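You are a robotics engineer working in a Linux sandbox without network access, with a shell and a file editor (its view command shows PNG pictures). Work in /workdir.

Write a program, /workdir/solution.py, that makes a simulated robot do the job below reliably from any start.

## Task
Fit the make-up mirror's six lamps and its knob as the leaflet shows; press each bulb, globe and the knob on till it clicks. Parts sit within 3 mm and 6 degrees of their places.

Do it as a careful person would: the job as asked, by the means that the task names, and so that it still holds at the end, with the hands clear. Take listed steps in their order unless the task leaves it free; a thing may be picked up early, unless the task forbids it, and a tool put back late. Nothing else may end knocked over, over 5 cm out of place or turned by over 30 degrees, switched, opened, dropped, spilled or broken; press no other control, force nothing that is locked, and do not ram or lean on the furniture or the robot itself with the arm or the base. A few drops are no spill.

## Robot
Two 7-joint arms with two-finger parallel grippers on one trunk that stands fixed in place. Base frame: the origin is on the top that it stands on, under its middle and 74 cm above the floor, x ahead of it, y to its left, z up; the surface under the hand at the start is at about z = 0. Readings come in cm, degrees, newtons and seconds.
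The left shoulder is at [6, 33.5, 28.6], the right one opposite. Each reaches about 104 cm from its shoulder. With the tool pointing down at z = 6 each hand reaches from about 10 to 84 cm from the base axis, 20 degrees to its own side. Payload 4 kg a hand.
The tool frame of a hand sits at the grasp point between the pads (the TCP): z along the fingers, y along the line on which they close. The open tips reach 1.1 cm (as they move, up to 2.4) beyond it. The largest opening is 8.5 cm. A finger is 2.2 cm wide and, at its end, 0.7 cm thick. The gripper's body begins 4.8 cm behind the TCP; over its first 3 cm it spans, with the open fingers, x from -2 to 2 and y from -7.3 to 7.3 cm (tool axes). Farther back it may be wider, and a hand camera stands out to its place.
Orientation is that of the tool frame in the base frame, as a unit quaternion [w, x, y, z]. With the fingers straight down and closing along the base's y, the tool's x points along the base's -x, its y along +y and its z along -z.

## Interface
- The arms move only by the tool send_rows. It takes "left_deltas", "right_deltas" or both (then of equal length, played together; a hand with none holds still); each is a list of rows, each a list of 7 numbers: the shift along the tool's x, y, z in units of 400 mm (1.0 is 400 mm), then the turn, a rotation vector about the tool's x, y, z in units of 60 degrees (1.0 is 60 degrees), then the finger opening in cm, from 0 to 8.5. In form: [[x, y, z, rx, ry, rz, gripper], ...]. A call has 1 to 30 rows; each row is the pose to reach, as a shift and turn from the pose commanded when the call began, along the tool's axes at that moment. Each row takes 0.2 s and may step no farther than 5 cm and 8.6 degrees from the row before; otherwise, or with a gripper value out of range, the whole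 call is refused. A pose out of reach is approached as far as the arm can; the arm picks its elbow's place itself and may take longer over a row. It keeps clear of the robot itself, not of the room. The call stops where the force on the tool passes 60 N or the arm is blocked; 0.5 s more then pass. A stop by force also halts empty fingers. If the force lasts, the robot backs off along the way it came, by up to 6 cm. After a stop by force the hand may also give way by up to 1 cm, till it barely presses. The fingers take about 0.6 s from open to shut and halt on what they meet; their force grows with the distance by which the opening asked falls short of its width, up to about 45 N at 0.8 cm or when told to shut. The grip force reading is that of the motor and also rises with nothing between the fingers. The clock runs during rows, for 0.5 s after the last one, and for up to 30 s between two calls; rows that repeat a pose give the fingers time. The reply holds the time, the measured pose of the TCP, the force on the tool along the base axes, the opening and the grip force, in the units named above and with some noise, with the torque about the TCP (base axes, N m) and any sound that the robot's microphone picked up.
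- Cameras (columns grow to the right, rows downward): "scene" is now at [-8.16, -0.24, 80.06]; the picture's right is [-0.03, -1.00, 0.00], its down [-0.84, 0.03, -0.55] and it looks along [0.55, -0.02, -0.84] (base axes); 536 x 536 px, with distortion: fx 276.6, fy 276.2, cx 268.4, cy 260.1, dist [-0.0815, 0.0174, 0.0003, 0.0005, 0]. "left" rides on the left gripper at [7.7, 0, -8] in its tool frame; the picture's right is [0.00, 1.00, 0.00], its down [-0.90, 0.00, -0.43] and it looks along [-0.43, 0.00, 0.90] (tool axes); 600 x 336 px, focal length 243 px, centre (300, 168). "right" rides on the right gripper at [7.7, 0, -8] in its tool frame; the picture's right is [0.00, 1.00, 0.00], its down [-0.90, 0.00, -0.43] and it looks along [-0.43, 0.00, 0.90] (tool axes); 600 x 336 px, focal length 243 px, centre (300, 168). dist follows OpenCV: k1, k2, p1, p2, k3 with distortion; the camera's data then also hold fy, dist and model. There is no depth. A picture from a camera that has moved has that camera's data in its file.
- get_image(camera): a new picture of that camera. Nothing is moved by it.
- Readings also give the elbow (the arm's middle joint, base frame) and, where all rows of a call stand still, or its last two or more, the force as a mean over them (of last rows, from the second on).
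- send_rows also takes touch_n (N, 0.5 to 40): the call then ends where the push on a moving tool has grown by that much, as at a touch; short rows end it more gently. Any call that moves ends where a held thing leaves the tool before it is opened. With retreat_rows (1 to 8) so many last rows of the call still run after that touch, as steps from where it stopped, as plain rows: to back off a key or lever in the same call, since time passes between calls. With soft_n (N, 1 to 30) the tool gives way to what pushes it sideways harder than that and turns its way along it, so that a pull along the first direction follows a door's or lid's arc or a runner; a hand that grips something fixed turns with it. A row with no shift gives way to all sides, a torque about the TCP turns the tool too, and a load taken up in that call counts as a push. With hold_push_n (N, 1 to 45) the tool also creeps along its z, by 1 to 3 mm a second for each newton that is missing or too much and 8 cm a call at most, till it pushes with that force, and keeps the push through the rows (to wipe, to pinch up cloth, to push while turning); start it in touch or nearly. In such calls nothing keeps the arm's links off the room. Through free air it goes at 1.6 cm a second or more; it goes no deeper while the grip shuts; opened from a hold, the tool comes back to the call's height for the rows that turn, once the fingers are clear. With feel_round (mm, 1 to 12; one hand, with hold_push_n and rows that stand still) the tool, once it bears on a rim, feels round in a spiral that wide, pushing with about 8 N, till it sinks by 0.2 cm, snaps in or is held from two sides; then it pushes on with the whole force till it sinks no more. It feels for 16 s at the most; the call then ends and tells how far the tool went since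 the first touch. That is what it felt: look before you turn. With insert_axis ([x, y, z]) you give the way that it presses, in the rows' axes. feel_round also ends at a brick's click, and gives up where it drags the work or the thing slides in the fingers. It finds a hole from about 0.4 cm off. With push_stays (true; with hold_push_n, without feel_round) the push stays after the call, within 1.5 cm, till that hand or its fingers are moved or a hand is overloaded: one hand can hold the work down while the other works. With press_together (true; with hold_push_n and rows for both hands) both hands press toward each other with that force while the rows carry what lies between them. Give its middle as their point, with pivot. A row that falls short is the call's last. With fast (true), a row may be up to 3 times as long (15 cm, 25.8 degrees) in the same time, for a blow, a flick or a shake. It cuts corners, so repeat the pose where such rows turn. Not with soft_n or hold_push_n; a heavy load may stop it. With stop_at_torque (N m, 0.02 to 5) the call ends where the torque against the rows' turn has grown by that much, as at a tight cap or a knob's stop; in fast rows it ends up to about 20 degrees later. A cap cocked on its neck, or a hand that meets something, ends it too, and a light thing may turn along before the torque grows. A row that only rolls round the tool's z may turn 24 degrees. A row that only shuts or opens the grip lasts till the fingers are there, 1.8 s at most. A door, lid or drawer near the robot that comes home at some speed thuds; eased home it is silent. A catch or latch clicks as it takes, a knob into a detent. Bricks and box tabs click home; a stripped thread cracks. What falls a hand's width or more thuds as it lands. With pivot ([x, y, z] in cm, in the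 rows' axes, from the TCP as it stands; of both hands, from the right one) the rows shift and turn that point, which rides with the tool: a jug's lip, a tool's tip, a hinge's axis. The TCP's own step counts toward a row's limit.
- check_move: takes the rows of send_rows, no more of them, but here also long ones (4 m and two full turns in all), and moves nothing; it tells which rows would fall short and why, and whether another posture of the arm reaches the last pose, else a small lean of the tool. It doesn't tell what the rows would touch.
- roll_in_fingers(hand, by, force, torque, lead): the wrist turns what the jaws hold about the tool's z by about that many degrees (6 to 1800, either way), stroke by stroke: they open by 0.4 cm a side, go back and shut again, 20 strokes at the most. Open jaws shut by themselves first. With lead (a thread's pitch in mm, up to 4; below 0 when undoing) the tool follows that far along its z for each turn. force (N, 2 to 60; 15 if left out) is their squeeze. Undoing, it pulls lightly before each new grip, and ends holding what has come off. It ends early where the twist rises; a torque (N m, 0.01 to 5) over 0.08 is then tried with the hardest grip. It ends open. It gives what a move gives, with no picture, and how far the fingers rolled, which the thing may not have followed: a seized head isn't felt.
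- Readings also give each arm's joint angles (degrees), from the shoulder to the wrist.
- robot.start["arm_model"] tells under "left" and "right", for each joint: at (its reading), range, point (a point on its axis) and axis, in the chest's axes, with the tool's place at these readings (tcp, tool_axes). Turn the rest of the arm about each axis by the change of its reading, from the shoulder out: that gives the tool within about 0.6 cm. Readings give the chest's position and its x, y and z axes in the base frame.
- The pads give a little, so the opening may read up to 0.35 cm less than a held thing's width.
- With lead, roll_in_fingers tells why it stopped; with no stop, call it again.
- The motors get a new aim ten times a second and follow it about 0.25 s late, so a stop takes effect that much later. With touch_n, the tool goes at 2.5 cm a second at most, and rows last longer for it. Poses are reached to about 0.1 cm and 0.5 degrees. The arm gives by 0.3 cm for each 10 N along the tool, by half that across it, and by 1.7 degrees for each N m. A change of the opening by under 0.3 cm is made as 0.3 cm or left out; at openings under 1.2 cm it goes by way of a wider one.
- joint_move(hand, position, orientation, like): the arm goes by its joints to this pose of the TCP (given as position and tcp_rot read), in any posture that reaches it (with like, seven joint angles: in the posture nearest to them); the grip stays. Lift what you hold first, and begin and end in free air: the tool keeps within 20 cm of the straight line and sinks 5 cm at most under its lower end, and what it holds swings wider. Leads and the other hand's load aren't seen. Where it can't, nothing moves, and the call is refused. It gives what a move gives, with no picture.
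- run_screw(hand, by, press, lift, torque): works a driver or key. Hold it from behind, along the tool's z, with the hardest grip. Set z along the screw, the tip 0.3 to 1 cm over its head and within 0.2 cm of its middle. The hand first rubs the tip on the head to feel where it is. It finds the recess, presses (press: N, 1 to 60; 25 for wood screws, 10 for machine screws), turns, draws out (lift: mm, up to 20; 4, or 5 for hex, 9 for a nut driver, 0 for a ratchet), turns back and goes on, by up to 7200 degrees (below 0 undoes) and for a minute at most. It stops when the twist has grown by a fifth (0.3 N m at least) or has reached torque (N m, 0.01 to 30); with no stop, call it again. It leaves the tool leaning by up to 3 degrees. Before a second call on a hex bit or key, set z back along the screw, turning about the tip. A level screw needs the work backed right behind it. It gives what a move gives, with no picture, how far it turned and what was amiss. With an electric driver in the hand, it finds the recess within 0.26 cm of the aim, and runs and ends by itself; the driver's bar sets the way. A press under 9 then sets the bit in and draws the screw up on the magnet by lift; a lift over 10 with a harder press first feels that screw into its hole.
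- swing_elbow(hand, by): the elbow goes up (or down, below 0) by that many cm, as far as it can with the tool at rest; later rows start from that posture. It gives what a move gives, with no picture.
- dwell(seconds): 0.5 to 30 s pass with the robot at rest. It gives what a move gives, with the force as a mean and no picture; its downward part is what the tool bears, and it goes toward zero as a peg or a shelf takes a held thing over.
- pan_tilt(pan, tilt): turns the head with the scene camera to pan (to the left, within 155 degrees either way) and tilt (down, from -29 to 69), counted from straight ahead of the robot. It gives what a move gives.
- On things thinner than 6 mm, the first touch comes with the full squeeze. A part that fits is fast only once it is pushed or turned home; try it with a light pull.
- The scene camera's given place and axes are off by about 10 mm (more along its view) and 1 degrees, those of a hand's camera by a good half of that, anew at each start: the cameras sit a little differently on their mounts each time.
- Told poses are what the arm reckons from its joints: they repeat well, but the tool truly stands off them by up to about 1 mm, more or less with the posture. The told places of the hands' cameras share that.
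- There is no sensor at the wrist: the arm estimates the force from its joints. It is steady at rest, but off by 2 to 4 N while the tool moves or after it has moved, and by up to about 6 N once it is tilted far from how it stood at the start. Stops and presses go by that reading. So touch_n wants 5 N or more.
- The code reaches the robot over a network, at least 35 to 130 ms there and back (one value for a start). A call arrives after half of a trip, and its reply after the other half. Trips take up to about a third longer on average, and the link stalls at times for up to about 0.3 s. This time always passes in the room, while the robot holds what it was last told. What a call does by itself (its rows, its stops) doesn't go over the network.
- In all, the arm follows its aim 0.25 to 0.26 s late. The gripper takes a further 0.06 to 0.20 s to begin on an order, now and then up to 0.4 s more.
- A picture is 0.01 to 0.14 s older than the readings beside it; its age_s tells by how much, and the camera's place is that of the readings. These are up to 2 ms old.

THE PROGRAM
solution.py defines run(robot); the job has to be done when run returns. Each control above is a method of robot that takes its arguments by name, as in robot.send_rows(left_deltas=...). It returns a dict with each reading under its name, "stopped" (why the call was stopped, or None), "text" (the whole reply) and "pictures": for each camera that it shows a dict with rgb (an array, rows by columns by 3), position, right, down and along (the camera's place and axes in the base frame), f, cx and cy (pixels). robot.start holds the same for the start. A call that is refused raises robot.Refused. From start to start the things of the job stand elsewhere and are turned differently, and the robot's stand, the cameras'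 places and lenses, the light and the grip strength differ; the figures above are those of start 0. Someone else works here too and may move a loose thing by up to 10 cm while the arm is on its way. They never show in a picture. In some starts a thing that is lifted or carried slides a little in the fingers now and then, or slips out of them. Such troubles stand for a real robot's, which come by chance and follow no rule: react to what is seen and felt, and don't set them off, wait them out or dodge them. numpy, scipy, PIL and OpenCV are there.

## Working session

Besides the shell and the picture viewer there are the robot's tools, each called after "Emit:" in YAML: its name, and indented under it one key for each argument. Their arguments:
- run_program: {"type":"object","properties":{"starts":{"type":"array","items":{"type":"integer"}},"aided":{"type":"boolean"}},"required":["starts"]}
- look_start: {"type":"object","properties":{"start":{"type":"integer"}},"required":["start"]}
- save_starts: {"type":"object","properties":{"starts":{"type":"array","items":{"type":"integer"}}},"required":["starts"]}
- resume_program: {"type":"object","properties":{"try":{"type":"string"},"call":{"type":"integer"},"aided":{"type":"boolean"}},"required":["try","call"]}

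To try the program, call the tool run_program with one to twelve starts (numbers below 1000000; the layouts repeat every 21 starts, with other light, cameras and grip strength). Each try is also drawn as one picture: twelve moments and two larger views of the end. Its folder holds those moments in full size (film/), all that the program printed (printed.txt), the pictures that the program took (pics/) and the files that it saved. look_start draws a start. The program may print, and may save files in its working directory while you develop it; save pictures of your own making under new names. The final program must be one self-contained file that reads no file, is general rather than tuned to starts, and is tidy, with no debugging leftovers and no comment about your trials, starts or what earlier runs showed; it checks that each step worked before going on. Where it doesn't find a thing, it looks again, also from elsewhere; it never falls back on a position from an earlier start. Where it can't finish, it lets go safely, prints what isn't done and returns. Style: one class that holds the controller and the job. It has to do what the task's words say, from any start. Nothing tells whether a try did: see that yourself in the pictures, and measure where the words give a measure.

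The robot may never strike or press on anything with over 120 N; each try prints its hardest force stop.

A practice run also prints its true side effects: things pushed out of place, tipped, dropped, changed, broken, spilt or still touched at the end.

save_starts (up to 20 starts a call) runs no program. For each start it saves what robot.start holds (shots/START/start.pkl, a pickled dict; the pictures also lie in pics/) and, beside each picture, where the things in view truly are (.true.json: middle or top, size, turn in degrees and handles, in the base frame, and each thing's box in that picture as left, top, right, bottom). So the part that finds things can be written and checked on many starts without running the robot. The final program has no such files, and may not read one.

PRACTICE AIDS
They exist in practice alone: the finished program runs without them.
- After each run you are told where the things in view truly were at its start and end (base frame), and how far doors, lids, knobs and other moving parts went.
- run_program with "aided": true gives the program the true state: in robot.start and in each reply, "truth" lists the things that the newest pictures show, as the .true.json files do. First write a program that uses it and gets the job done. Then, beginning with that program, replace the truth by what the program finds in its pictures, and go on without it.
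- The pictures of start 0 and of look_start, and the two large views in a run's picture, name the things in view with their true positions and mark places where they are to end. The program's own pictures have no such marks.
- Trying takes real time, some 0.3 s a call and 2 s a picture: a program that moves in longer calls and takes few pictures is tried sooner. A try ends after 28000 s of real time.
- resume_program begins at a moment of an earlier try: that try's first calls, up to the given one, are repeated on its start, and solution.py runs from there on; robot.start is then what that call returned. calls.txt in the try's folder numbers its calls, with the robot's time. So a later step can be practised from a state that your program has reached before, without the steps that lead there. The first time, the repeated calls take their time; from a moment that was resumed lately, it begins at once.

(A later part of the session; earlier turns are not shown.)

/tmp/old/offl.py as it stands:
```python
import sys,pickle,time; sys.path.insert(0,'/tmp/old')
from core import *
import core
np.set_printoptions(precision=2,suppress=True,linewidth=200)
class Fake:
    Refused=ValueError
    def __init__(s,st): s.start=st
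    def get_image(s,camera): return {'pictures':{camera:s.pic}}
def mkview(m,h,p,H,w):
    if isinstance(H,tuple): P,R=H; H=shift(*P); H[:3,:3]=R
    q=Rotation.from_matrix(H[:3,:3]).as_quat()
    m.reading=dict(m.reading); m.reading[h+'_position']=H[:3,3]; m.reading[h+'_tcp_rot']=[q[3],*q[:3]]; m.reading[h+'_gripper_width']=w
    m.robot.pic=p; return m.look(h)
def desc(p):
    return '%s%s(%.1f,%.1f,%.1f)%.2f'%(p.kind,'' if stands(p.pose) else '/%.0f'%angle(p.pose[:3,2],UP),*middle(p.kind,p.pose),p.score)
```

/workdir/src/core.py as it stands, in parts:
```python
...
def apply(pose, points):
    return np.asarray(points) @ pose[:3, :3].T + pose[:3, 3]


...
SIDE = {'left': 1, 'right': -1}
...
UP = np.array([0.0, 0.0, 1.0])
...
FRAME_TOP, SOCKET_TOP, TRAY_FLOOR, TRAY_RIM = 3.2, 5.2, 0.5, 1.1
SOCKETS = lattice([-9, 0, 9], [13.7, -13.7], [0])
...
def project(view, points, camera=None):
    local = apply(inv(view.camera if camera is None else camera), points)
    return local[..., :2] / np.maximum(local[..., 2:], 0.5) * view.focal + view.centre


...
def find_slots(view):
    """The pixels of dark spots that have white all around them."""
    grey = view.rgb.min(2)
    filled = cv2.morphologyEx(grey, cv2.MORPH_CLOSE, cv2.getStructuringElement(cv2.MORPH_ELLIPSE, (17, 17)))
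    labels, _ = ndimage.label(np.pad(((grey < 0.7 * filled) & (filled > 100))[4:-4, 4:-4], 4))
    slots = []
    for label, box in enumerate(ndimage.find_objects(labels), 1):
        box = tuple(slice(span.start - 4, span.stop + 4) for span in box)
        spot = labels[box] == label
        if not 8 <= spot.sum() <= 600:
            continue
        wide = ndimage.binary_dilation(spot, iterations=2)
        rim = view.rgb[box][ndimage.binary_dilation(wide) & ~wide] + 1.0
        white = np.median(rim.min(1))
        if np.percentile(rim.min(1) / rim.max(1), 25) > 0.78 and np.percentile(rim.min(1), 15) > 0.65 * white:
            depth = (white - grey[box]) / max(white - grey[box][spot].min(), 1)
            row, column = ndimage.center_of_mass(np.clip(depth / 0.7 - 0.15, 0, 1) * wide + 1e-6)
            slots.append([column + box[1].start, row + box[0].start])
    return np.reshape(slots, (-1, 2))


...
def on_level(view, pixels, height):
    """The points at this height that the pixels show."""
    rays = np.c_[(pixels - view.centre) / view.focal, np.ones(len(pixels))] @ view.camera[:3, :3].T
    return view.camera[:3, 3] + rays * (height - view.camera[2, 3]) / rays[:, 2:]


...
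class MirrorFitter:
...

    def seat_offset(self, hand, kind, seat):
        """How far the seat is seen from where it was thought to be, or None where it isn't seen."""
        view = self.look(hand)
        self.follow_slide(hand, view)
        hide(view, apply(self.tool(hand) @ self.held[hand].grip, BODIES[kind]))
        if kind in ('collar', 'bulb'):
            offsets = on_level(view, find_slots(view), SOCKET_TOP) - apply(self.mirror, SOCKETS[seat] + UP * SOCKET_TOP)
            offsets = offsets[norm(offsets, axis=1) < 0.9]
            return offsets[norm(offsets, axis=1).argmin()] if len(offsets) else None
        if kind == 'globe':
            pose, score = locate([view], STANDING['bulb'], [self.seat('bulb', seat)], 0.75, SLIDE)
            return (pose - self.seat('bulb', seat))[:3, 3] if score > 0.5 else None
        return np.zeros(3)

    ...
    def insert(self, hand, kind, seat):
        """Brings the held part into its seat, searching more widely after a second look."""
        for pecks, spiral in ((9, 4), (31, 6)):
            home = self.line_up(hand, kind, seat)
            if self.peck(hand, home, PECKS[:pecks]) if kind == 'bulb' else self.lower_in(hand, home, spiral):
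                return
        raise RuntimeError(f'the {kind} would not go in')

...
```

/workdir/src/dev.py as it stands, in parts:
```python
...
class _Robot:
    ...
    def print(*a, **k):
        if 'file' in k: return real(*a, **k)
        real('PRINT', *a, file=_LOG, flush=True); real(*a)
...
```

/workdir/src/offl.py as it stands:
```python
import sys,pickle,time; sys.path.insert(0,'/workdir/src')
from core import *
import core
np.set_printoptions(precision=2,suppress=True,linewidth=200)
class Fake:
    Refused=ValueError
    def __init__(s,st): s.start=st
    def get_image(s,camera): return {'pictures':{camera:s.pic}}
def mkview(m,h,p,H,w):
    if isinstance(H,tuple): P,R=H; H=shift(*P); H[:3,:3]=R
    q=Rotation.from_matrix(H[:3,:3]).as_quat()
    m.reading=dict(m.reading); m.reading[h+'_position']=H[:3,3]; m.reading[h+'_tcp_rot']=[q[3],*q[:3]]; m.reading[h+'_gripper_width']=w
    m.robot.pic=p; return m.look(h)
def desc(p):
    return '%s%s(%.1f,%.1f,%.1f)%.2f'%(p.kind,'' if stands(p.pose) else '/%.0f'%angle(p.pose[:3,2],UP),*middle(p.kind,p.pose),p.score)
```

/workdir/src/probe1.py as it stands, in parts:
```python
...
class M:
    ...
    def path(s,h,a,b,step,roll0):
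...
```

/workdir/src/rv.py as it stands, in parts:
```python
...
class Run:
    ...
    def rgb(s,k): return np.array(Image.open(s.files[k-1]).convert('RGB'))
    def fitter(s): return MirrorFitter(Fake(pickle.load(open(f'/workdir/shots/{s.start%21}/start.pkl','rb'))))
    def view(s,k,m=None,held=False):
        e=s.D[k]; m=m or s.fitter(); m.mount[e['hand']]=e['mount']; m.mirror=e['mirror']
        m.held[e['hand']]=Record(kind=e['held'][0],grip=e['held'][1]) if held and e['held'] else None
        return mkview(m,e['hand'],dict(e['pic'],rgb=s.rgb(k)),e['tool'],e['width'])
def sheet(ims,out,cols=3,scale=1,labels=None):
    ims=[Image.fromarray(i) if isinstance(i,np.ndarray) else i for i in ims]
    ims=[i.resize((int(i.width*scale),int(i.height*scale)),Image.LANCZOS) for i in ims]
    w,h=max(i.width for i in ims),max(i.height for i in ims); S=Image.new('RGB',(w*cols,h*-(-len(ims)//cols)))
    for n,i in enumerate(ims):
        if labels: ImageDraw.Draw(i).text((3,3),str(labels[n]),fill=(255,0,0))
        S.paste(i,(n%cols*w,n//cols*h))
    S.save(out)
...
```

Emit:
run_program:
  starts: [123,124,125,126,127,128,129,130,131,132,133,134]

```text
start 123: the program ran to its end; ended at 926 s after 596 calls; force stops 0; side effects: none; picture: runs/028_start123/film.png
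truly, at the start (base frame, cm): lamp collar middle [38.4, -37.8, 1.0], turned 90.0 degrees; lamp collar middle [45.9, -37.8, 1.0], turned 90.0 degrees; lamp collar middle [53.4, -37.7, 1.0], turned 90.0 degrees; lamp collar middle [41.8, 25.5, 1.0], turned -179.0 degrees; lamp collar middle [37.2, 40.9, 0.5], turned -79.0 degrees; lamp collar middle [51.3, 28.2, 1.0], turned -7.0 degrees; plug-in bulb middle [38.4, -31.6, 2.6], turned -180.0 degrees; opal globe middle [38.5, -45.2, 3.2], turned 90.0 degrees; plug-in bulb middle [45.9, -31.6, 2.6], turned -180.0 degrees; opal globe middle [46.0, -45.2, 3.2], turned 90.0 degrees; plug-in bulb middle [53.4, -31.5, 2.6], turned -180.0 degrees; opal globe middle [53.5, -45.1, 3.2], turned 90.0 degrees; plug-in bulb middle [29.2, 22.8, 0.8], turned 32.0 degrees; opal globe middle [36.5, 32.9, 3.2], turned 90.0 degrees; plug-in bulb middle [47.7, 18.8, 1.3], turned 74.0 degrees; opal globe middle [44.0, 32.9, 3.2], turned 90.0 degrees
truly, at the end (base frame, cm): lamp collar middle [38.1, -19.7, 3.7], turned 135.0 degrees; lamp collar middle [47.0, -19.7, 3.7], turned 120.0 degrees; lamp collar middle [56.1, -19.7, 3.7], turned 120.0 degrees; lamp collar middle [47.0, 7.7, 3.7], turned 151.0 degrees; lamp collar middle [38.0, 7.6, 3.7], turned -139.0 degrees; lamp collar middle [56.0, 7.8, 3.7], turned -37.0 degrees; opal globe middle [38.0, -19.7, 6.9], turned 135.0 degrees; opal globe middle [47.0, -19.7, 6.9], turned 134.0 degrees; opal globe middle [56.0, -19.7, 6.9], turned 135.0 degrees; opal globe middle [38.0, 7.7, 6.9], turned 45.0 degrees; opal globe middle [47.0, 7.7, 6.9], turned 60.0 degrees; opal globe middle [56.0, 7.7, 6.9], turned -27.0 degrees; dimmer knob middle [58.6, -6.0, 4.1], turned 152.0 degrees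; teal tray middle [48.9, -38.7, 0.8], turned 90.0 degrees; purple tray middle [47.0, 26.5, 0.8], turned 90.0 degrees
all six lamps and the knob are fitted
t 925.9 calls 596 clicks 13

start 124: the program ran to its end; ended at 1013 s after 628 calls; force stops 0; side effects: none; picture: runs/028_start124/film.png
truly, at the start (base frame, cm): lamp collar middle [36.5, -37.5, 1.0], turned 90.0 degrees; lamp collar middle [44.0, -37.5, 1.0], turned 90.0 degrees; lamp collar middle [51.5, -37.5, 1.0], turned 90.0 degrees; lamp collar middle [36.5, 25.5, 1.0], turned 90.0 degrees; lamp collar middle [44.0, 25.5, 1.0], turned 90.0 degrees; lamp collar middle [55.8, 41.2, 0.5], turned 168.0 degrees; plug-in bulb middle [36.5, -31.3, 2.6], turned 180.0 degrees; opal globe middle [36.5, -44.9, 3.2], turned 90.0 degrees; plug-in bulb middle [44.0, -31.3, 2.6], turned 180.0 degrees; opal globe middle [44.0, -44.9, 3.2], turned 90.0 degrees; plug-in bulb middle [51.5, -31.3, 2.6], turned 180.0 degrees; opal globe middle [51.5, -44.9, 3.2], turned 90.0 degrees; plug-in bulb middle [23.5, 27.9, 0.8], turned 51.0 degrees; opal globe middle [36.5, 32.9, 3.2], turned 90.0 degrees; plug-in bulb middle [42.0, 22.0, 1.3], turned 118.0 degrees; opal globe middle [44.0, 32.9, 3.2], turned 90.0 degrees
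truly, at the end (base frame, cm): lamp collar middle [38.1, -19.7, 3.7], turned 135.0 degrees; lamp collar middle [47.0, -19.6, 3.7], turned 120.0 degrees; lamp collar middle [56.0, -19.7, 3.7], turned 120.0 degrees; lamp collar middle [38.0, 7.6, 3.7], turned 60.0 degrees; lamp collar middle [47.0, 7.7, 3.7], turned 60.0 degrees; lamp collar middle [56.0, 7.7, 3.7], turned 124.0 degrees; opal globe middle [38.0, -19.7, 6.9], turned 136.0 degrees; opal globe middle [47.0, -19.7, 6.9], turned 148.0 degrees; opal globe middle [56.0, -19.7, 6.9], turned 136.0 degrees; opal globe middle [38.0, 7.7, 6.9], turned 60.0 degrees; opal globe middle [47.0, 7.7, 6.9], turned 45.0 degrees; opal globe middle [56.0, 7.7, 6.9], turned 100.0 degrees; dimmer knob middle [58.6, -6.0, 4.1], turned 178.0 degrees; teal tray middle [46.9, -38.5, 0.8], turned 90.0 degrees; purple tray middle [47.0, 26.5, 0.8], turned 90.0 degrees
all six lamps and the knob are fitted
t 1012.5 calls 628 clicks 13

start 125: the program ran to its end; ended at 967 s after 605 calls; force stops 0; side effects: none; picture: runs/028_start125/film.png
truly, at the start (base frame, cm): lamp collar middle [36.5, -32.5, 1.0], turned 90.0 degrees; lamp collar middle [44.0, -32.5, 1.0], turned 90.0 degrees; lamp collar middle [51.5, -32.5, 1.0], turned 90.0 degrees; lamp collar middle [43.7, 38.0, 1.0], turned -145.0 degrees; lamp collar middle [49.2, 27.2, 1.0], turned -73.0 degrees; lamp collar middle [57.8, 45.0, 0.5], turned 116.0 degrees; plug-in bulb middle [36.5, -26.3, 2.6], turned 180.0 degrees; opal globe middle [36.5, -39.9, 3.2], turned 90.0 degrees; plug-in bulb middle [44.0, -26.3, 2.6], turned 180.0 degrees; opal globe middle [44.0, -39.9, 3.2], turned 90.0 degrees; plug-in bulb middle [51.5, -26.3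, 2.6], turned 180.0 degrees; opal globe middle [51.5, -39.9, 3.2], turned 90.0 degrees; plug-in bulb middle [28.2, 28.7, 0.8], turned -165.0 degrees; opal globe middle [34.8, 45.5, 2.7], turned -85.0 degrees; plug-in bulb middle [55.8, 24.1, 1.3], turned -135.0 degrees; opal globe middle [49.9, 45.9, 2.7], turned 165.0 degrees
truly, at the end (base frame, cm): lamp collar middle [37.9, -14.7, 3.7], turned 121.0 degrees; lamp collar middle [47.0, -14.6, 3.7], turned 120.0 degrees; lamp collar middle [56.0, -14.6, 3.7], turned 105.0 degrees; lamp collar middle [38.0, 12.6, 3.7], turned 171.0 degrees; lamp collar middle [47.0, 12.6, 3.7], turned -103.0 degrees; lamp collar middle [56.0, 12.7, 3.7], turned 72.0 degrees; opal globe middle [38.0, -14.7, 6.9], turned 135.0 degrees; opal globe middle [47.0, -14.7, 6.9], turned 136.0 degrees; opal globe middle [56.0, -14.7, 6.9], turned 135.0 degrees; opal globe middle [38.0, 12.7, 6.9], turned -149.0 degrees; opal globe middle [47.0, 12.7, 6.9], turned 119.0 degrees; opal globe middle [56.0, 12.7, 6.9], turned 59.0 degrees; dimmer knob middle [58.6, -1.0, 4.1], turned -106.0 degrees; teal tray middle [46.9, -33.5, 0.8], turned 90.0 degrees; purple tray middle [47.0, 31.5, 0.8], turned 90.0 degrees
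all six lamps and the knob are fitted
t 967.2 calls 605 clicks 13

start 126: the program ran to its end; ended at 68 s after 34 calls; force stops 0; side effects: none; picture: runs/028_start126/film.png
truly, at the start (base frame, cm): lamp collar middle [36.4, -37.9, 1.0], turned 93.0 degrees; lamp collar middle [43.9, -37.5, 1.0], turned 93.0 degrees; lamp collar middle [51.4, -37.1, 1.0], turned 93.0 degrees; lamp collar middle [36.5, 25.5, 1.0], turned 90.0 degrees; lamp collar middle [45.4, 41.3, 0.5], turned -136.0 degrees; lamp collar middle [51.5, 25.5, 1.0], turned 90.0 degrees; plug-in bulb middle [36.1, -31.7, 2.6], turned -177.0 degrees; opal globe middle [36.8, -45.3, 3.2], turned 93.0 degrees; plug-in bulb middle [43.6, -31.3, 2.6], turned -177.0 degrees; opal globe middle [44.3, -44.9, 3.2], turned 93.0 degrees; plug-in bulb middle [51.1, -30.9, 2.6], turned -177.0 degrees; opal globe middle [51.8, -44.5, 3.2], turned 93.0 degrees; plug-in bulb middle [29.1, 27.0, 0.8], turned 75.0 degrees; opal globe middle [37.2, 42.5, 2.7], turned -60.0 degrees; plug-in bulb middle [56.7, 18.5, 1.3], turned -172.0 degrees; opal globe middle [44.6, 26.5, 3.2], turned -81.0 degrees
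truly, at the end (base frame, cm): lamp collar middle [36.4, -37.9, 1.0], turned 93.0 degrees; lamp collar middle [43.9, -37.5, 1.0], turned 93.0 degrees; lamp collar middle [51.4, -37.1, 1.0], turned 93.0 degrees; lamp collar middle [36.5, 25.5, 1.0], turned 90.0 degrees; lamp collar middle [45.4, 41.3, 0.5], turned -136.0 degrees; lamp collar middle [51.5, 25.5, 1.0], turned 90.0 degrees; plug-in bulb middle [36.1, -31.7, 2.6], turned -177.0 degrees; opal globe middle [36.8, -45.3, 3.2], turned 93.0 degrees; plug-in bulb middle [43.6, -31.3, 2.6], turned -177.0 degrees; opal globe middle [44.3, -44.9, 3.2], turned 93.0 degrees; plug-in bulb middle [51.1, -30.9, 2.6], turned -177.0 degrees; opal globe middle [51.8, -44.5, 3.2], turned 93.0 degrees; plug-in bulb middle [29.1, 27.0, 0.8], turned 75.0 degrees; opal globe middle [37.2, 42.5, 2.7], turned -60.0 degrees; plug-in bulb middle [56.7, 18.5, 1.3], turned -172.0 degrees; opal globe middle [44.6, 26.5, 3.2], turned -81.0 degrees
giving up: the left camera did not see the sockets well enough
not fitted: 6 x collar, 6 x bulb, 6 x globe, 1 x knob
t 67.5 calls 34 clicks 0

start 127: the program ran to its end; ended at 1033 s after 645 calls; force stops 0; side effects: none; picture: runs/028_start127/film.png
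truly, at the start (base frame, cm): lamp collar middle [36.5, -37.5, 1.0], turned 90.0 degrees; lamp collar middle [44.0, -37.5, 1.0], turned 90.0 degrees; lamp collar middle [51.5, -37.5, 1.0], turned 90.0 degrees; lamp collar middle [50.9, 25.2, 1.0], turned -34.0 degrees; lamp collar middle [42.5, 24.6, 1.0], turned 118.0 degrees; lamp collar middle [44.0, 33.1, 1.0], turned -59.0 degrees; plug-in bulb middle [36.5, -31.3, 2.6], turned 180.0 degrees; opal globe middle [36.5, -44.9, 3.2], turned 90.0 degrees; plug-in bulb middle [44.0, -31.3, 2.6], turned 180.0 degrees; opal globe middle [44.0, -44.9, 3.2], turned 90.0 degrees; plug-in bulb middle [51.5, -31.3, 2.6], turned 180.0 degrees; opal globe middle [51.5, -44.9, 3.2], turned 90.0 degrees; plug-in bulb middle [34.3, 22.5, 1.3], turned -149.0 degrees; opal globe middle [58.8, 23.1, 3.2], turned 2.0 degrees; plug-in bulb middle [53.0, 17.1, 1.3], turned -107.0 degrees; opal globe middle [36.2, 41.3, 2.7], turned -74.0 degrees
truly, at the end (base frame, cm): lamp collar middle [38.0, -19.7, 3.7], turned 135.0 degrees; lamp collar middle [47.0, -19.6, 3.7], turned 120.0 degrees; lamp collar middle [56.0, -19.7, 3.7], turned 120.0 degrees; lamp collar middle [56.0, 7.7, 3.7], turned -60.0 degrees; lamp collar middle [38.0, 7.6, 3.7], turned 88.0 degrees; lamp collar middle [47.0, 7.6, 3.7], turned -104.0 degrees; opal globe middle [38.0, -19.7, 6.9], turned 135.0 degrees; opal globe middle [47.0, -19.7, 6.9], turned 135.0 degrees; opal globe middle [56.0, -19.7, 6.9], turned 135.0 degrees; opal globe middle [56.0, 7.7, 6.9], turned -15.0 degrees; opal globe middle [38.0, 7.7, 6.9], turned -119.0 degrees; opal globe middle [47.0, 7.7, 6.9], turned 104.0 degrees; dimmer knob middle [58.6, -6.0, 4.1], turned 68.0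 degrees; teal tray middle [46.9, -38.5, 0.8], turned 90.0 degrees; purple tray middle [47.0, 26.5, 0.8], turned 90.0 degrees
all six lamps and the knob are fitted
t 1032.7 calls 645 clicks 13

start 128: the program ran to its end; ended at 1120 s after 705 calls; force stops 0; side effects: none; picture: runs/028_start128/film.png
truly, at the start (base frame, cm): lamp collar middle [36.5, -37.5, 1.0], turned 90.0 degrees; lamp collar middle [44.0, -37.5, 1.0], turned 90.0 degrees; lamp collar middle [51.5, -37.5, 1.0], turned 90.0 degrees; lamp collar middle [36.5, 25.5, 1.0], turned 90.0 degrees; lamp collar middle [44.0, 25.5, 1.0], turned 90.0 degrees; lamp collar middle [51.5, 25.5, 1.0], turned 90.0 degrees; plug-in bulb middle [36.5, -31.3, 2.6], turned 180.0 degrees; opal globe middle [36.5, -44.9, 3.2], turned 90.0 degrees; plug-in bulb middle [44.0, -31.3, 2.6], turned 180.0 degrees; opal globe middle [44.0, -44.9, 3.2], turned 90.0 degrees; plug-in bulb middle [51.5, -31.3, 2.6], turned 180.0 degrees; opal globe middle [51.5, -44.9, 3.2], turned 90.0 degrees; plug-in bulb middle [36.5, 19.3, 2.6], turned 180.0 degrees; opal globe middle [39.7, 34.6, 3.2], turned 74.0 degrees; plug-in bulb middle [55.1, 20.5, 1.3], turned 10.0 degrees; opal globe middle [53.8, 41.3, 2.7], turned -89.0 degrees
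truly, at the end (base frame, cm): lamp collar middle [38.0, -19.7, 3.7], turned 135.0 degrees; lamp collar middle [47.0, -19.6, 3.7], turned 120.0 degrees; lamp collar middle [56.0, -19.6, 3.7], turned 120.0 degrees; lamp collar middle [38.0, 7.6, 3.7], turned 60.0 degrees; lamp collar middle [46.9, 7.7, 3.7], turned 60.0 degrees; lamp collar middle [56.0, 7.6, 3.7], turned 60.0 degrees; opal globe middle [38.0, -19.7, 6.9], turned 136.0 degrees; opal globe middle [47.0, -19.7, 6.9], turned 135.0 degrees; opal globe middle [56.0, -19.7, 6.9], turned 135.0 degrees; opal globe middle [37.9, 7.7, 6.9], turned 28.0 degrees; opal globe middle [55.9, 7.7, 6.9], turned -121.0 degrees; opal globe middle [46.9, 7.7, 6.9], turned 60.0 degrees; dimmer knob middle [58.6, -6.0, 4.1], turned 169.0 degrees; teal tray middle [46.9, -38.5, 0.8], turned 90.0 degrees; purple tray middle [47.0, 26.5, 0.8], turned 90.0 degrees
trying again: the bulb would not go in
all six lamps and the knob are fitted
t 1119.9 calls 705 clicks 13

start 129: the program ran to its end; ended at 1009 s after 653 calls; force stops 0; side effects: none; picture: runs/028_start129/film.png
truly, at the start (base frame, cm): lamp collar middle [36.5, -37.5, 1.0], turned 90.0 degrees; lamp collar middle [44.0, -37.5, 1.0], turned 90.0 degrees; lamp collar middle [51.5, -37.5, 1.0], turned 90.0 degrees; lamp collar middle [46.1, 23.3, 1.0], turned -67.0 degrees; lamp collar middle [39.5, 41.3, 0.5], turned -126.0 degrees; lamp collar middle [57.6, 25.7, 1.0], turned 20.0 degrees; plug-in bulb middle [36.5, -31.3, 2.6], turned -180.0 degrees; opal globe middle [36.5, -44.9, 3.2], turned 90.0 degrees; plug-in bulb middle [44.0, -31.3, 2.6], turned 180.0 degrees; opal globe middle [44.0, -44.9, 3.2], turned 90.0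 degrees; plug-in bulb middle [51.5, -31.3, 2.6], turned -180.0 degrees; opal globe middle [51.5, -44.9, 3.2], turned 90.0 degrees; plug-in bulb middle [20.8, 21.7, 0.8], turned 11.0 degrees; opal globe middle [36.5, 32.9, 3.2], turned 90.0 degrees; plug-in bulb middle [59.1, 19.1, 1.3], turned 109.0 degrees; opal globe middle [44.0, 32.9, 3.2], turned 90.0 degrees
truly, at the end (base frame, cm): lamp collar middle [38.0, -19.6, 3.7], turned 135.0 degrees; lamp collar middle [47.0, -19.8, 3.7], turned 120.0 degrees; lamp collar middle [55.9, -19.7, 3.7], turned -46.0 degrees; lamp collar middle [47.0, 7.6, 3.7], turned -97.0 degrees; lamp collar middle [38.0, 7.7, 3.7], turned -179.0 degrees; lamp collar middle [55.9, 7.7, 3.7], turned 9.0 degrees; opal globe middle [38.0, -19.7, 6.9], turned 135.0 degrees; opal globe middle [47.0, -19.7, 6.9], turned 135.0 degrees; opal globe middle [56.0, -19.7, 6.9], turned 135.0 degrees; opal globe middle [38.0, 7.7, 6.9], turned 43.0 degrees; opal globe middle [47.0, 7.7, 6.9], turned 58.0 degrees; opal globe middle [56.0, 7.7, 6.9], turned -108.0 degrees; dimmer knob middle [58.6, -6.0, 4.1], turned 24.0 degrees; teal tray middle [46.9, -38.5, 0.8], turned 90.0 degrees; purple tray middle [47.0, 26.5, 0.8], turned 90.0 degrees
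trying again: the collar slipped out of the right hand
all six lamps and the knob are fitted
t 1009.2 calls 653 clicks 13

start 130: the program ran to its end; ended at 932 s after 598 calls; force stops 0; side effects: none; picture: runs/028_start130/film.png
truly, at the start (base frame, cm): lamp collar middle [36.5, -27.5, 1.0], turned 90.0 degrees; lamp collar middle [44.0, -27.5, 1.0], turned 90.0 degrees; lamp collar middle [51.5, -27.5, 1.0], turned 90.0 degrees; lamp collar middle [44.2, 42.8, 1.0], turned -4.0 degrees; lamp collar middle [44.0, 35.5, 1.0], turned 90.0 degrees; lamp collar middle [51.5, 35.5, 1.0], turned 90.0 degrees; plug-in bulb middle [36.5, -21.3, 2.6], turned 180.0 degrees; opal globe middle [36.5, -34.9, 3.2], turned 90.0 degrees; plug-in bulb middle [44.0, -21.3, 2.6], turned 180.0 degrees; opal globe middle [44.0, -34.9, 3.2], turned 90.0 degrees; plug-in bulb middle [51.5, -21.3, 2.6], turned 180.0 degrees; opal globe middle [51.5, -34.9, 3.2], turned 90.0 degrees; plug-in bulb middle [26.8, 34.1, 0.8], turned 117.0 degrees; opal globe middle [36.5, 42.9, 3.2], turned 90.0 degrees; plug-in bulb middle [40.9, 27.8, 1.3], turned -134.0 degrees; opal globe middle [41.4, 51.0, 2.7], turned -43.0 degrees
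truly, at the end (base frame, cm): lamp collar middle [38.0, -9.6, 3.7], turned 104.0 degrees; lamp collar middle [47.0, -9.7, 3.7], turned 120.0 degrees; lamp collar middle [56.0, -9.7, 3.7], turned 105.0 degrees; lamp collar middle [47.0, 17.6, 3.7], turned -35.0 degrees; lamp collar middle [38.0, 17.6, 3.7], turned 60.0 degrees; lamp collar middle [56.0, 17.6, 3.7], turned 60.0 degrees; opal globe middle [38.0, -9.7, 6.9], turned 134.0 degrees; opal globe middle [47.0, -9.7, 6.9], turned 135.0 degrees; opal globe middle [56.0, -9.7, 6.9], turned 135.0 degrees; opal globe middle [38.0, 17.7, 6.9], turned 45.0 degrees; opal globe middle [47.0, 17.7, 6.9], turned -90.0 degrees; opal globe middle [56.0, 17.7, 6.9], turned 71.0 degrees; dimmer knob middle [58.6, 4.0, 4.1], turned -59.0 degrees; purple tray middle [47.0, 36.5, 0.8], turned 90.0 degrees; teal tray middle [47.0, -28.5, 0.8], turned 90.0 degrees
all six lamps and the knob are fitted
t 932.3 calls 598 clicks 13

start 131: the program ran to its end; ended at 1123 s after 708 calls; force stops 0; side effects: none; picture: runs/028_start131/film.png
truly, at the start (base frame, cm): lamp collar middle [36.4, -32.5, 1.0], turned 89.0 degrees; lamp collar middle [43.9, -32.6, 1.0], turned 89.0 degrees; lamp collar middle [51.4, -32.7, 1.0], turned 89.0 degrees; lamp collar middle [39.2, 45.5, 0.5], turned -115.0 degrees; lamp collar middle [44.0, 30.5, 1.0], turned 90.0 degrees; lamp collar middle [57.5, 29.0, 1.0], turned 66.0 degrees; plug-in bulb middle [36.5, -26.3, 2.6], turned 179.0 degrees; opal globe middle [36.3, -39.9, 3.2], turned 89.0 degrees; plug-in bulb middle [44.0, -26.4, 2.6], turned 179.0 degrees; opal globe middle [43.8, -40.0, 3.2], turned 89.0 degrees; plug-in bulb middle [51.5, -26.5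, 2.6], turned 179.0 degrees; opal globe middle [51.3, -40.1, 3.2], turned 89.0 degrees; plug-in bulb middle [22.3, 32.6, 0.8], turned 155.0 degrees; opal globe middle [36.5, 37.9, 3.2], turned 90.0 degrees; plug-in bulb middle [48.3, 24.3, 1.3], turned 114.0 degrees; opal globe middle [36.9, 28.8, 3.2], turned -95.0 degrees
truly, at the end (base frame, cm): lamp collar middle [38.1, -14.7, 3.7], turned 119.0 degrees; lamp collar middle [47.1, -14.6, 3.7], turned 104.0 degrees; lamp collar middle [56.0, -14.6, 3.7], turned 104.0 degrees; lamp collar middle [38.1, 12.6, 3.7], turned 170.0 degrees; lamp collar middle [47.0, 12.6, 3.7], turned 75.0 degrees; lamp collar middle [56.0, 12.6, 3.7], turned 50.0 degrees; opal globe middle [38.0, -14.7, 6.9], turned 135.0 degrees; opal globe middle [47.0, -14.7, 6.9], turned 135.0 degrees; opal globe middle [56.0, -14.7, 6.9], turned 134.0 degrees; opal globe middle [38.0, 12.7, 6.9], turned 44.0 degrees; opal globe middle [47.0, 12.7, 6.9], turned -109.0 degrees; opal globe middle [56.0, 12.7, 6.9], turned 172.0 degrees; dimmer knob middle [58.6, -1.0, 4.1], turned 151.0 degrees; teal tray middle [46.8, -33.7, 0.8], turned 89.0 degrees; purple tray middle [47.0, 31.5, 0.8], turned 90.0 degrees
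trying again: the bulb is no longer under the hand
all six lamps and the knob are fitted
t 1122.9 calls 708 clicks 13

start 132: the program ran to its end; ended at 879 s after 561 calls; force stops 0; side effects: none; picture: runs/028_start132/film.png
truly, at the start (base frame, cm): lamp collar middle [36.5, -37.5, 1.0], turned 90.0 degrees; lamp collar middle [44.0, -37.5, 1.0], turned 90.0 degrees; lamp collar middle [51.5, -37.5, 1.0], turned 90.0 degrees; lamp collar middle [36.5, 25.5, 1.0], turned 90.0 degrees; lamp collar middle [44.0, 25.5, 1.0], turned 90.0 degrees; lamp collar middle [54.5, 34.4, 1.0], turned 56.0 degrees; plug-in bulb middle [36.5, -31.3, 2.6], turned 180.0 degrees; opal globe middle [36.5, -44.9, 3.2], turned 90.0 degrees; plug-in bulb middle [44.0, -31.3, 2.6], turned 180.0 degrees; opal globe middle [44.0, -44.9, 3.2], turned 90.0 degrees; plug-in bulb middle [51.5, -31.3, 2.6], turned 180.0 degrees; opal globe middle [51.5, -44.9, 3.2], turned 90.0 degrees; plug-in bulb middle [36.5, 19.3, 2.6], turned 180.0 degrees; opal globe middle [36.5, 32.9, 3.2], turned 90.0 degrees; plug-in bulb middle [63.7, 20.0, 0.8], turned 12.0 degrees; opal globe middle [44.0, 32.9, 3.2], turned 90.0 degrees
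truly, at the end (base frame, cm): lamp collar middle [38.1, -19.8, 3.7], turned 135.0 degrees; lamp collar middle [47.0, -19.7, 3.7], turned 120.0 degrees; lamp collar middle [56.0, -19.6, 3.7], turned 120.0 degrees; lamp collar middle [38.0, 7.6, 3.7], turned 75.0 degrees; lamp collar middle [47.1, 7.7, 3.7], turned 60.0 degrees; lamp collar middle [56.1, 7.7, 3.7], turned 12.0 degrees; opal globe middle [38.0, -19.7, 6.9], turned 135.0 degrees; opal globe middle [47.0, -19.7, 6.9], turned 135.0 degrees; opal globe middle [56.0, -19.7, 6.9], turned 135.0 degrees; opal globe middle [38.0, 7.7, 6.9], turned 44.0 degrees; opal globe middle [56.0, 7.7, 6.9], turned 61.0 degrees; opal globe middle [47.0, 7.7, 6.9], turned -128.0 degrees; dimmer knob middle [58.6, -6.0, 4.1], turned 56.0 degrees; teal tray middle [46.9, -38.5, 0.8], turned 90.0 degrees; purple tray middle [47.0, 26.5, 0.8], turned 90.0 degrees
all six lamps and the knob are fitted
t 878.7 calls 561 clicks 13

start 133: the program ran to its end; ended at 964 s after 622 calls; force stops 0; side effects: none; picture: runs/028_start133/film.png
truly, at the start (base frame, cm): lamp collar middle [37.2, -38.1, 1.0], turned 90.0 degrees; lamp collar middle [44.7, -38.0, 1.0], turned 90.0 degrees; lamp collar middle [52.2, -38.0, 1.0], turned 90.0 degrees; lamp collar middle [44.1, 32.9, 1.0], turned 115.0 degrees; lamp collar middle [38.6, 40.6, 0.5], turned -149.0 degrees; lamp collar middle [46.0, 41.3, 0.5], turned -20.0 degrees; plug-in bulb middle [29.2, -45.2, 0.8], turned -69.0 degrees; opal globe middle [37.3, -45.5, 3.2], turned 90.0 degrees; plug-in bulb middle [44.7, -31.8, 2.6], turned -180.0 degrees; opal globe middle [44.8, -45.4, 3.2], turned 90.0 degrees; plug-in bulb middle [52.2, -31.8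, 2.6], turned -180.0 degrees; opal globe middle [52.3, -45.4, 3.2], turned 90.0 degrees; plug-in bulb middle [36.5, 19.3, 2.6], turned 180.0 degrees; opal globe middle [36.5, 32.9, 3.2], turned 90.0 degrees; plug-in bulb middle [60.3, 30.8, 1.3], turned -29.0 degrees; opal globe middle [56.7, 41.1, 2.7], turned -77.0 degrees
truly, at the end (base frame, cm): lamp collar middle [37.9, -19.6, 3.7], turned 135.0 degrees; lamp collar middle [47.0, -19.7, 3.7], turned 120.0 degrees; lamp collar middle [56.0, -19.6, 3.7], turned 120.0 degrees; lamp collar middle [47.0, 7.6, 3.7], turned 84.0 degrees; lamp collar middle [38.0, 7.7, 3.7], turned 136.0 degrees; lamp collar middle [56.0, 7.7, 3.7], turned -50.0 degrees; opal globe middle [38.0, -19.7, 6.9], turned 135.0 degrees; opal globe middle [47.0, -19.7, 6.9], turned 137.0 degrees; opal globe middle [56.0, -19.7, 6.9], turned 123.0 degrees; opal globe middle [47.0, 7.7, 6.9], turned 60.0 degrees; opal globe middle [56.0, 7.7, 6.9], turned -139.0 degrees; opal globe middle [38.0, 7.7, 6.9], turned 44.0 degrees; dimmer knob middle [58.6, -6.0, 4.1], turned 59.0 degrees; teal tray middle [47.6, -39.0, 0.8], turned 90.0 degrees; purple tray middle [47.0, 26.5, 0.8], turned 90.0 degrees
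all six lamps and the knob are fitted
t 963.8 calls 622 clicks 13

start 134: the program ran to its end; ended at 1136 s after 730 calls; force stops 0; side effects: none; picture: runs/028_start134/film.png
truly, at the start (base frame, cm): lamp collar middle [36.5, -37.5, 1.0], turned 90.0 degrees; lamp collar middle [44.0, -37.5, 1.0], turned 90.0 degrees; lamp collar middle [51.5, -37.5, 1.0], turned 90.0 degrees; lamp collar middle [35.2, 24.0, 1.0], turned 14.0 degrees; lamp collar middle [36.6, 33.1, 1.0], turned -178.0 degrees; lamp collar middle [51.5, 25.5, 1.0], turned 90.0 degrees; plug-in bulb middle [36.5, -31.3, 2.6], turned 180.0 degrees; opal globe middle [36.5, -44.9, 3.2], turned 90.0 degrees; plug-in bulb middle [44.0, -31.3, 2.6], turned 180.0 degrees; opal globe middle [44.0, -44.9, 3.2], turned 90.0 degrees; plug-in bulb middle [51.5, -31.3, 2.6], turned 180.0 degrees; opal globe middle [51.5, -44.9, 3.2], turned 90.0 degrees; plug-in bulb middle [36.5, 19.3, 2.6], turned 180.0 degrees; opal globe middle [54.4, 41.2, 2.7], turned 93.0 degrees; plug-in bulb middle [40.7, 20.4, 1.3], turned -80.0 degrees; opal globe middle [44.6, 41.2, 2.7], turned 11.0 degrees
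truly, at the end (base frame, cm): lamp collar middle [38.0, -19.6, 3.7], turned 131.0 degrees; lamp collar middle [46.9, -19.7, 3.7], turned 119.0 degrees; lamp collar middle [56.0, -19.7, 3.7], turned 120.0 degrees; lamp collar middle [38.0, 7.7, 3.7], turned -31.0 degrees; lamp collar middle [47.0, 7.7, 3.7], turned 136.0 degrees; lamp collar middle [56.1, 7.7, 3.7], turned 60.0 degrees; opal globe middle [38.0, -19.7, 6.9], turned 135.0 degrees; opal globe middle [47.0, -19.7, 6.9], turned 135.0 degrees; opal globe middle [56.0, -19.7, 6.9], turned 135.0 degrees; opal globe middle [47.0, 7.7, 6.9], turned 48.0 degrees; opal globe middle [38.0, 7.7, 6.9], turned -33.0 degrees; opal globe middle [56.0, 7.7, 6.9], turned -61.0 degrees; dimmer knob middle [58.6, -6.0, 4.1], turned 149.0 degrees; teal tray middle [46.9, -38.5, 0.8], turned 90.0 degrees; purple tray middle [47.0, 26.5, 0.8], turned 90.0 degrees
trying again: the bulb would not go in
all six lamps and the knob are fitted
t 1135.8 calls 730 clicks 13
```

```bash
cd /workdir && cat > /tmp/s1.py <<'E'
import sys; sys.path.insert(0,'/workdir/src')
from rv import *
r=Run(sys.argv[1]); m=r.fitter(); ims=[]; hand=sys.argv[2]
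ks=[k for k,e in r.D.items() if e['hand']==hand and e['stack']==['calibrate']]
for k in ks:
    v=r.view(k,m); im=np.ascontiguousarray(v.rgb.astype(np.uint8)); px=find_slots(v)
    for p in px: cv2.circle(im,tuple(map(int,p.round())),3,(255,0,0),1)
    for s in SOCKETS+UP*SOCKET_TOP:
        q=project(v,apply(m.mirror,s)); cv2.drawMarker(im,tuple(map(int,q.round())),(0,0,255),cv2.MARKER_CROSS,7)
        g=on_level(v,px,SOCKET_TOP)-apply(m.mirror,s)
        if len(g) and norm(g,axis=1).min()<4: print(k,s[:2],g[norm(g,axis=1).argmin()][:2],end=' | ')
    print(); ims.append(im)
sheet(ims,'/workdir/v/s.png',3,1,ks)
E
python3 /tmp/s1.py 028_start126 left; grep -n "mount" runs/028_start126/log.txt
```

```text
7 [-9.  13.7] [-1.02  0.26] | 7 [ -9.  -13.7] [-1.19 -0.11] | 7 [ 0.  13.7] [-0.97  0.27] | 7 [  0.  -13.7] [-1.03 -0.11] | 7 [ 9.  13.7] [-0.93  0.27] | 7 [  9.  -13.7] [-0.92 -0.1 ] | 
8 [-9.  13.7] [0.27 0.11] | 8 [ -9.  -13.7] [0.51 0.99] | 8 [ 0.  13.7] [-0.31 -0.93] | 8 [  0.  -13.7] [0.18 0.97] | 8 [ 9.  13.7] [-0.83  0.13] | 8 [  9.  -13.7] [-0.39  0.91] | 
9 [-9.  13.7] [0.07 0.94] | 9 [ 0.  13.7] [-1.01  0.26] | 
10 [-9.  13.7] [0.11 0.97] | 10 [ 0.  13.7] [ 0.29 -0.28] | 10 [ 9.  13.7] [0.35 0.94] | 
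11 [-9.  13.7] [0.11 0.92] | 11 [ 0.  13.7] [0.17 0.9 ] | 11 [ 9.  13.7] [0.21 0.9 ] | 
12 [-9.  13.7] [-0.73 -0.76] | 12 [ 0.  13.7] [-0.37  0.42] | 12 [ 9.  13.7] [-0.57 -0.81] | 
13 [-9.  13.7] [-1.1   0.72] | 13 [ 0.  13.7] [ 0.03 -0.36] | 13 [ 9.  13.7] [-0.81  0.65] | 
14 [-9.  13.7] [0.97 0.14] | 14 [ 0.  13.7] [ 0.35 -0.21] | 14 [ 9.  13.7] [-0.07  0.96] | 
20:   mount [ 0.65 -0.26 -1.32] [0.63 0.19 0.56] mirror [47.04 -6.04] -0.17
```

View /workdir/v/s.png

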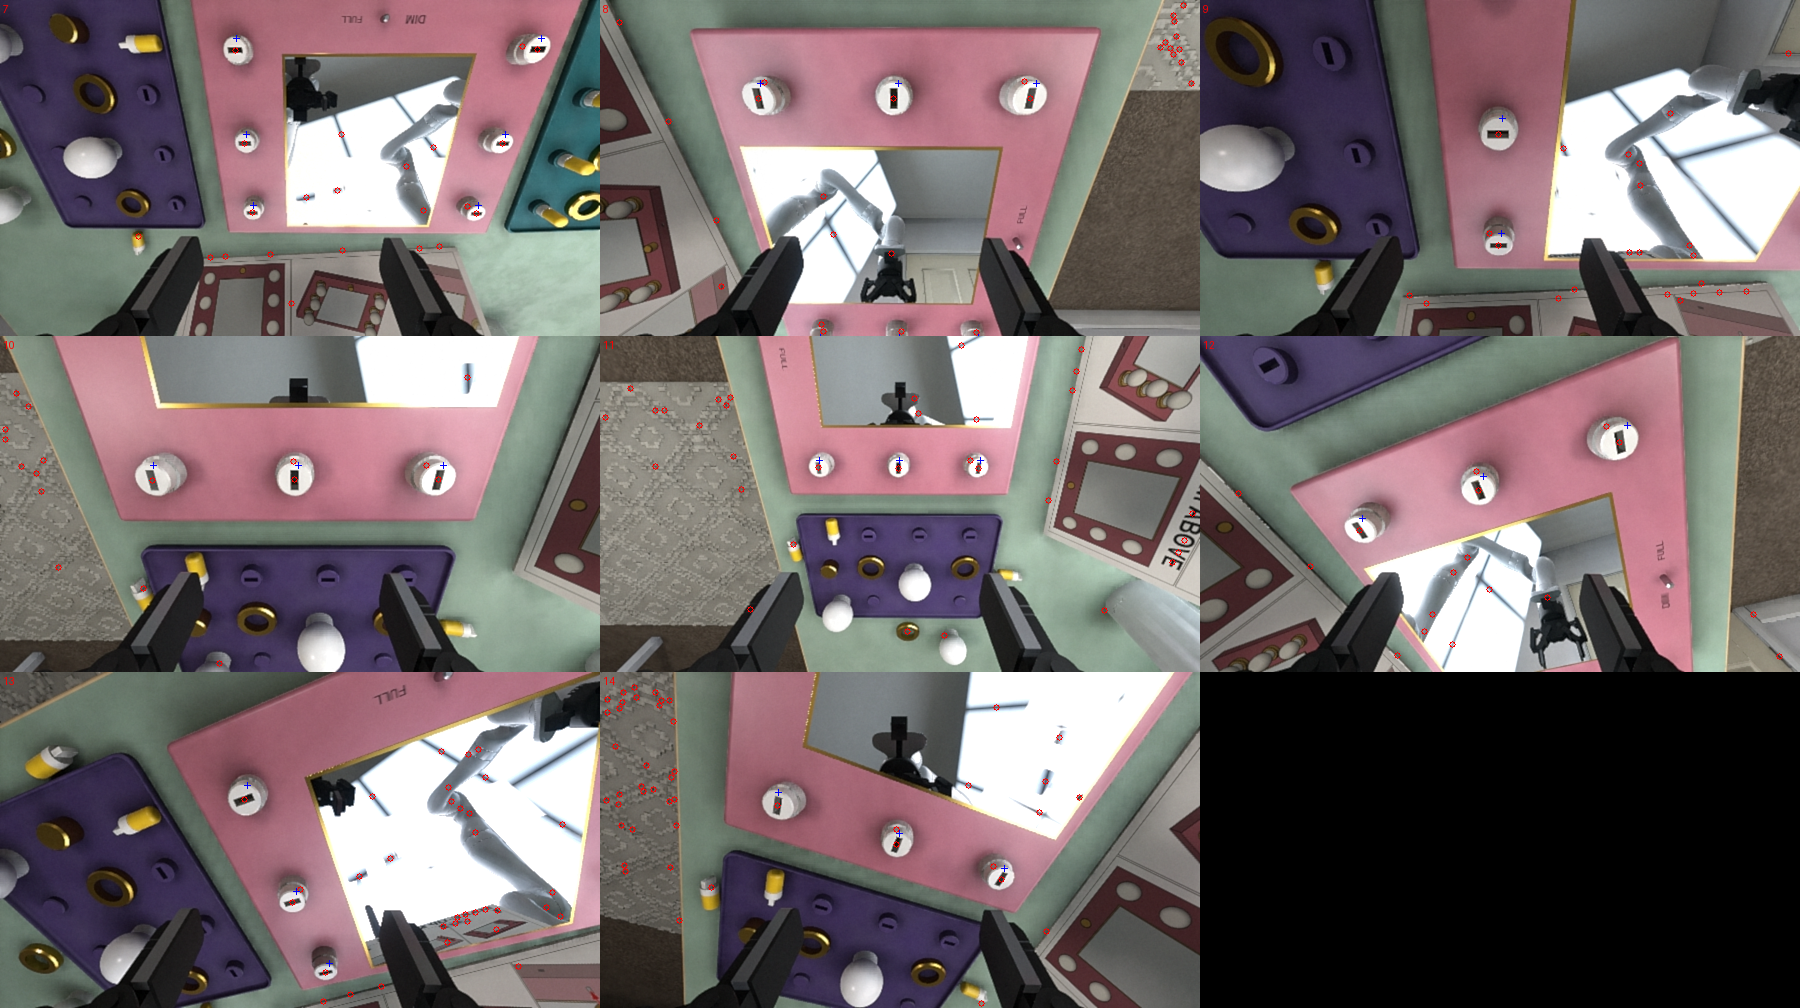

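```bash
cd /workdir && cat > /tmp/s2.py <<'E'
import sys; sys.path.insert(0,'/workdir/src')
from rv import *
import inspect,core
src=inspect.getsource(core.find_slots).replace("slots.append([column + box[1].start, row + box[0].start])","slots.append([column + box[1].start, row + box[0].start, spot.sum(), grey[box][spot].min()/white, np.median(grey[box][spot])/white])").replace("(-1, 2)","(-1, 5)")
exec(src)
T=[];F=[];miss=0
for d in sorted(glob.glob('runs/02[478]_start*')):
    r=Run(os.path.basename(d)); m=r.fitter()
    if r.start==126: continue
    for h in SIDE:
        e0=[e for e in r.D.values() if e['hand']==h and e['stack']==['survey']][0]
        for k,e in r.D.items():
            cal=e['stack']==['calibrate']; so='seat_offset' in e['stack'] and e['held'][0] in('collar','bulb')
            if e['hand']!=h or not (cal or so): continue
            if cal: e['mount']=e0['mount']; e['mirror']=e0['mirror']
            v=r.view(k,m); S=find_slots(v)
            if not len(S): continue
            P=on_level(v,S[:,:2],SOCKET_TOP); ray=P-v.camera[:3,3]; z=ray@v.camera[:3,2]
            area=S[:,2]*z**3/v.focal**2/abs(ray[:,2])
            for s in SOCKETS+UP*SOCKET_TOP:
                g=norm(P-apply(m.mirror,s),axis=1)
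                for i in np.where(g<2.5)[0]: (T if g[i]<.4 else F).append((area[i],S[i,3],S[i,4],g[i],cal,r.start,k))
T=np.array(T);F=np.array(F)
for n,A in (('true',T),('false',F)):
    print(n,len(A)); 
    for j,l in enumerate(('area','min','median','gap')): print(' ',l,np.percentile(A[:,j],[0,.5,2,10,50,90,98,100]).round(2))
print('false with area>.25:',F[F[:,0]>.25].round(2)[:25]); print('true with area<.3',(T[:,0]<.3).sum(),T[T[:,0]<.3].round(2)[:12])
E
python3 /tmp/s2.py
```

```text
true 1910
  area [0.18 0.28 0.41 0.59 0.68 0.74 0.79 2.61]
  min [0.   0.   0.   0.   0.08 0.26 0.35 0.71]
  median [0.04 0.07 0.1  0.16 0.3  0.45 0.54 0.76]
  gap [0.   0.   0.   0.01 0.06 0.2  0.31 0.39]
false 838
  area [0.01 0.02 0.03 0.04 0.14 0.8  2.44 3.23]
  min [0.   0.03 0.18 0.48 0.61 0.76 0.86 0.93]
  median [0.1  0.27 0.32 0.6  0.71 0.85 0.94 1.09]
  gap [0.4  0.46 0.99 1.15 1.34 2.05 2.35 2.48]
false with area>.25: [[  0.26   0.57   0.79   1.25   1.   100.     8.  ]
 [  0.43   0.21   0.46   2.36   0.   100.    59.  ]
 [  1.29   0.7    0.92   1.88   1.   100.     3.  ]
 [  0.72   0.62   0.74   1.72   1.   100.     3.  ]
 [  0.72   0.54   0.71   1.51   1.   101.     7.  ]
 [  0.38   0.78   1.09   2.28   1.   101.     8.  ]
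 [  0.31   0.83   1.08   2.29   1.   101.     8.  ]
 [  0.32   0.78   1.05   2.26   1.   101.     8.  ]
 [  0.33   0.52   0.63   1.34   0.   101.    23.  ]
 [  3.23   0.15   0.26   0.57   0.   101.    27.  ]
 [  0.85   0.71   0.82   1.64   1.   101.     2.  ]
 [  0.89   0.55   0.68   1.4    1.   101.     2.  ]
 [  0.81   0.63   0.76   1.48   1.   101.     2.  ]
 [  0.44   0.61   0.79   1.51   1.   101.     2.  ]
 [  0.95   0.58   0.73   1.87   1.   101.     3.  ]
 [  0.43   0.65   0.74   1.36   0.   101.    39.  ]
 [  0.34   0.5    0.68   1.33   0.   101.    43.  ]
 [  0.47   0.45   0.57   1.24   0.   101.    55.  ]
 [  0.28   0.61   0.91   2.26   0.   101.    63.  ]
 [  0.44   0.63   0.7    1.76   1.   102.     8.  ]
 [  1.2    0.52   0.7    1.91   1.   102.     8.  ]
 [  0.39   0.61   0.75   1.46   1.   102.     2.  ]
 [  0.69   0.68   0.78   2.05   1.   102.     3.  ]
 [  1.41   0.63   0.83   1.87   1.   102.     3.  ]
 [  0.53   0.74   0.82   1.83   1.   102.     3.  ]]
true with area<.3 11 [[  0.27   0.06   0.32   0.27   1.   104.     8.  ]
 [  0.26   0.02   0.14   0.05   1.   105.     8.  ]
 [  0.19   0.07   0.49   0.14   1.   105.     8.  ]
 [  0.3    0.1    0.39   0.06   1.   116.     8.  ]
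 [  0.23   0.38   0.6    0.02   1.   117.     8.  ]
 [  0.19   0.29   0.54   0.27   1.   119.     8.  ]
 [  0.23   0.33   0.53   0.32   1.   130.     3.  ]
 [  0.19   0.27   0.55   0.29   1.   130.     3.  ]
 [  0.18   0.26   0.49   0.11   1.   131.     8.  ]
 [  0.18   0.29   0.51   0.23   1.   131.     3.  ]
 [  0.18   0.34   0.57   0.21   1.   132.     3.  ]]
```

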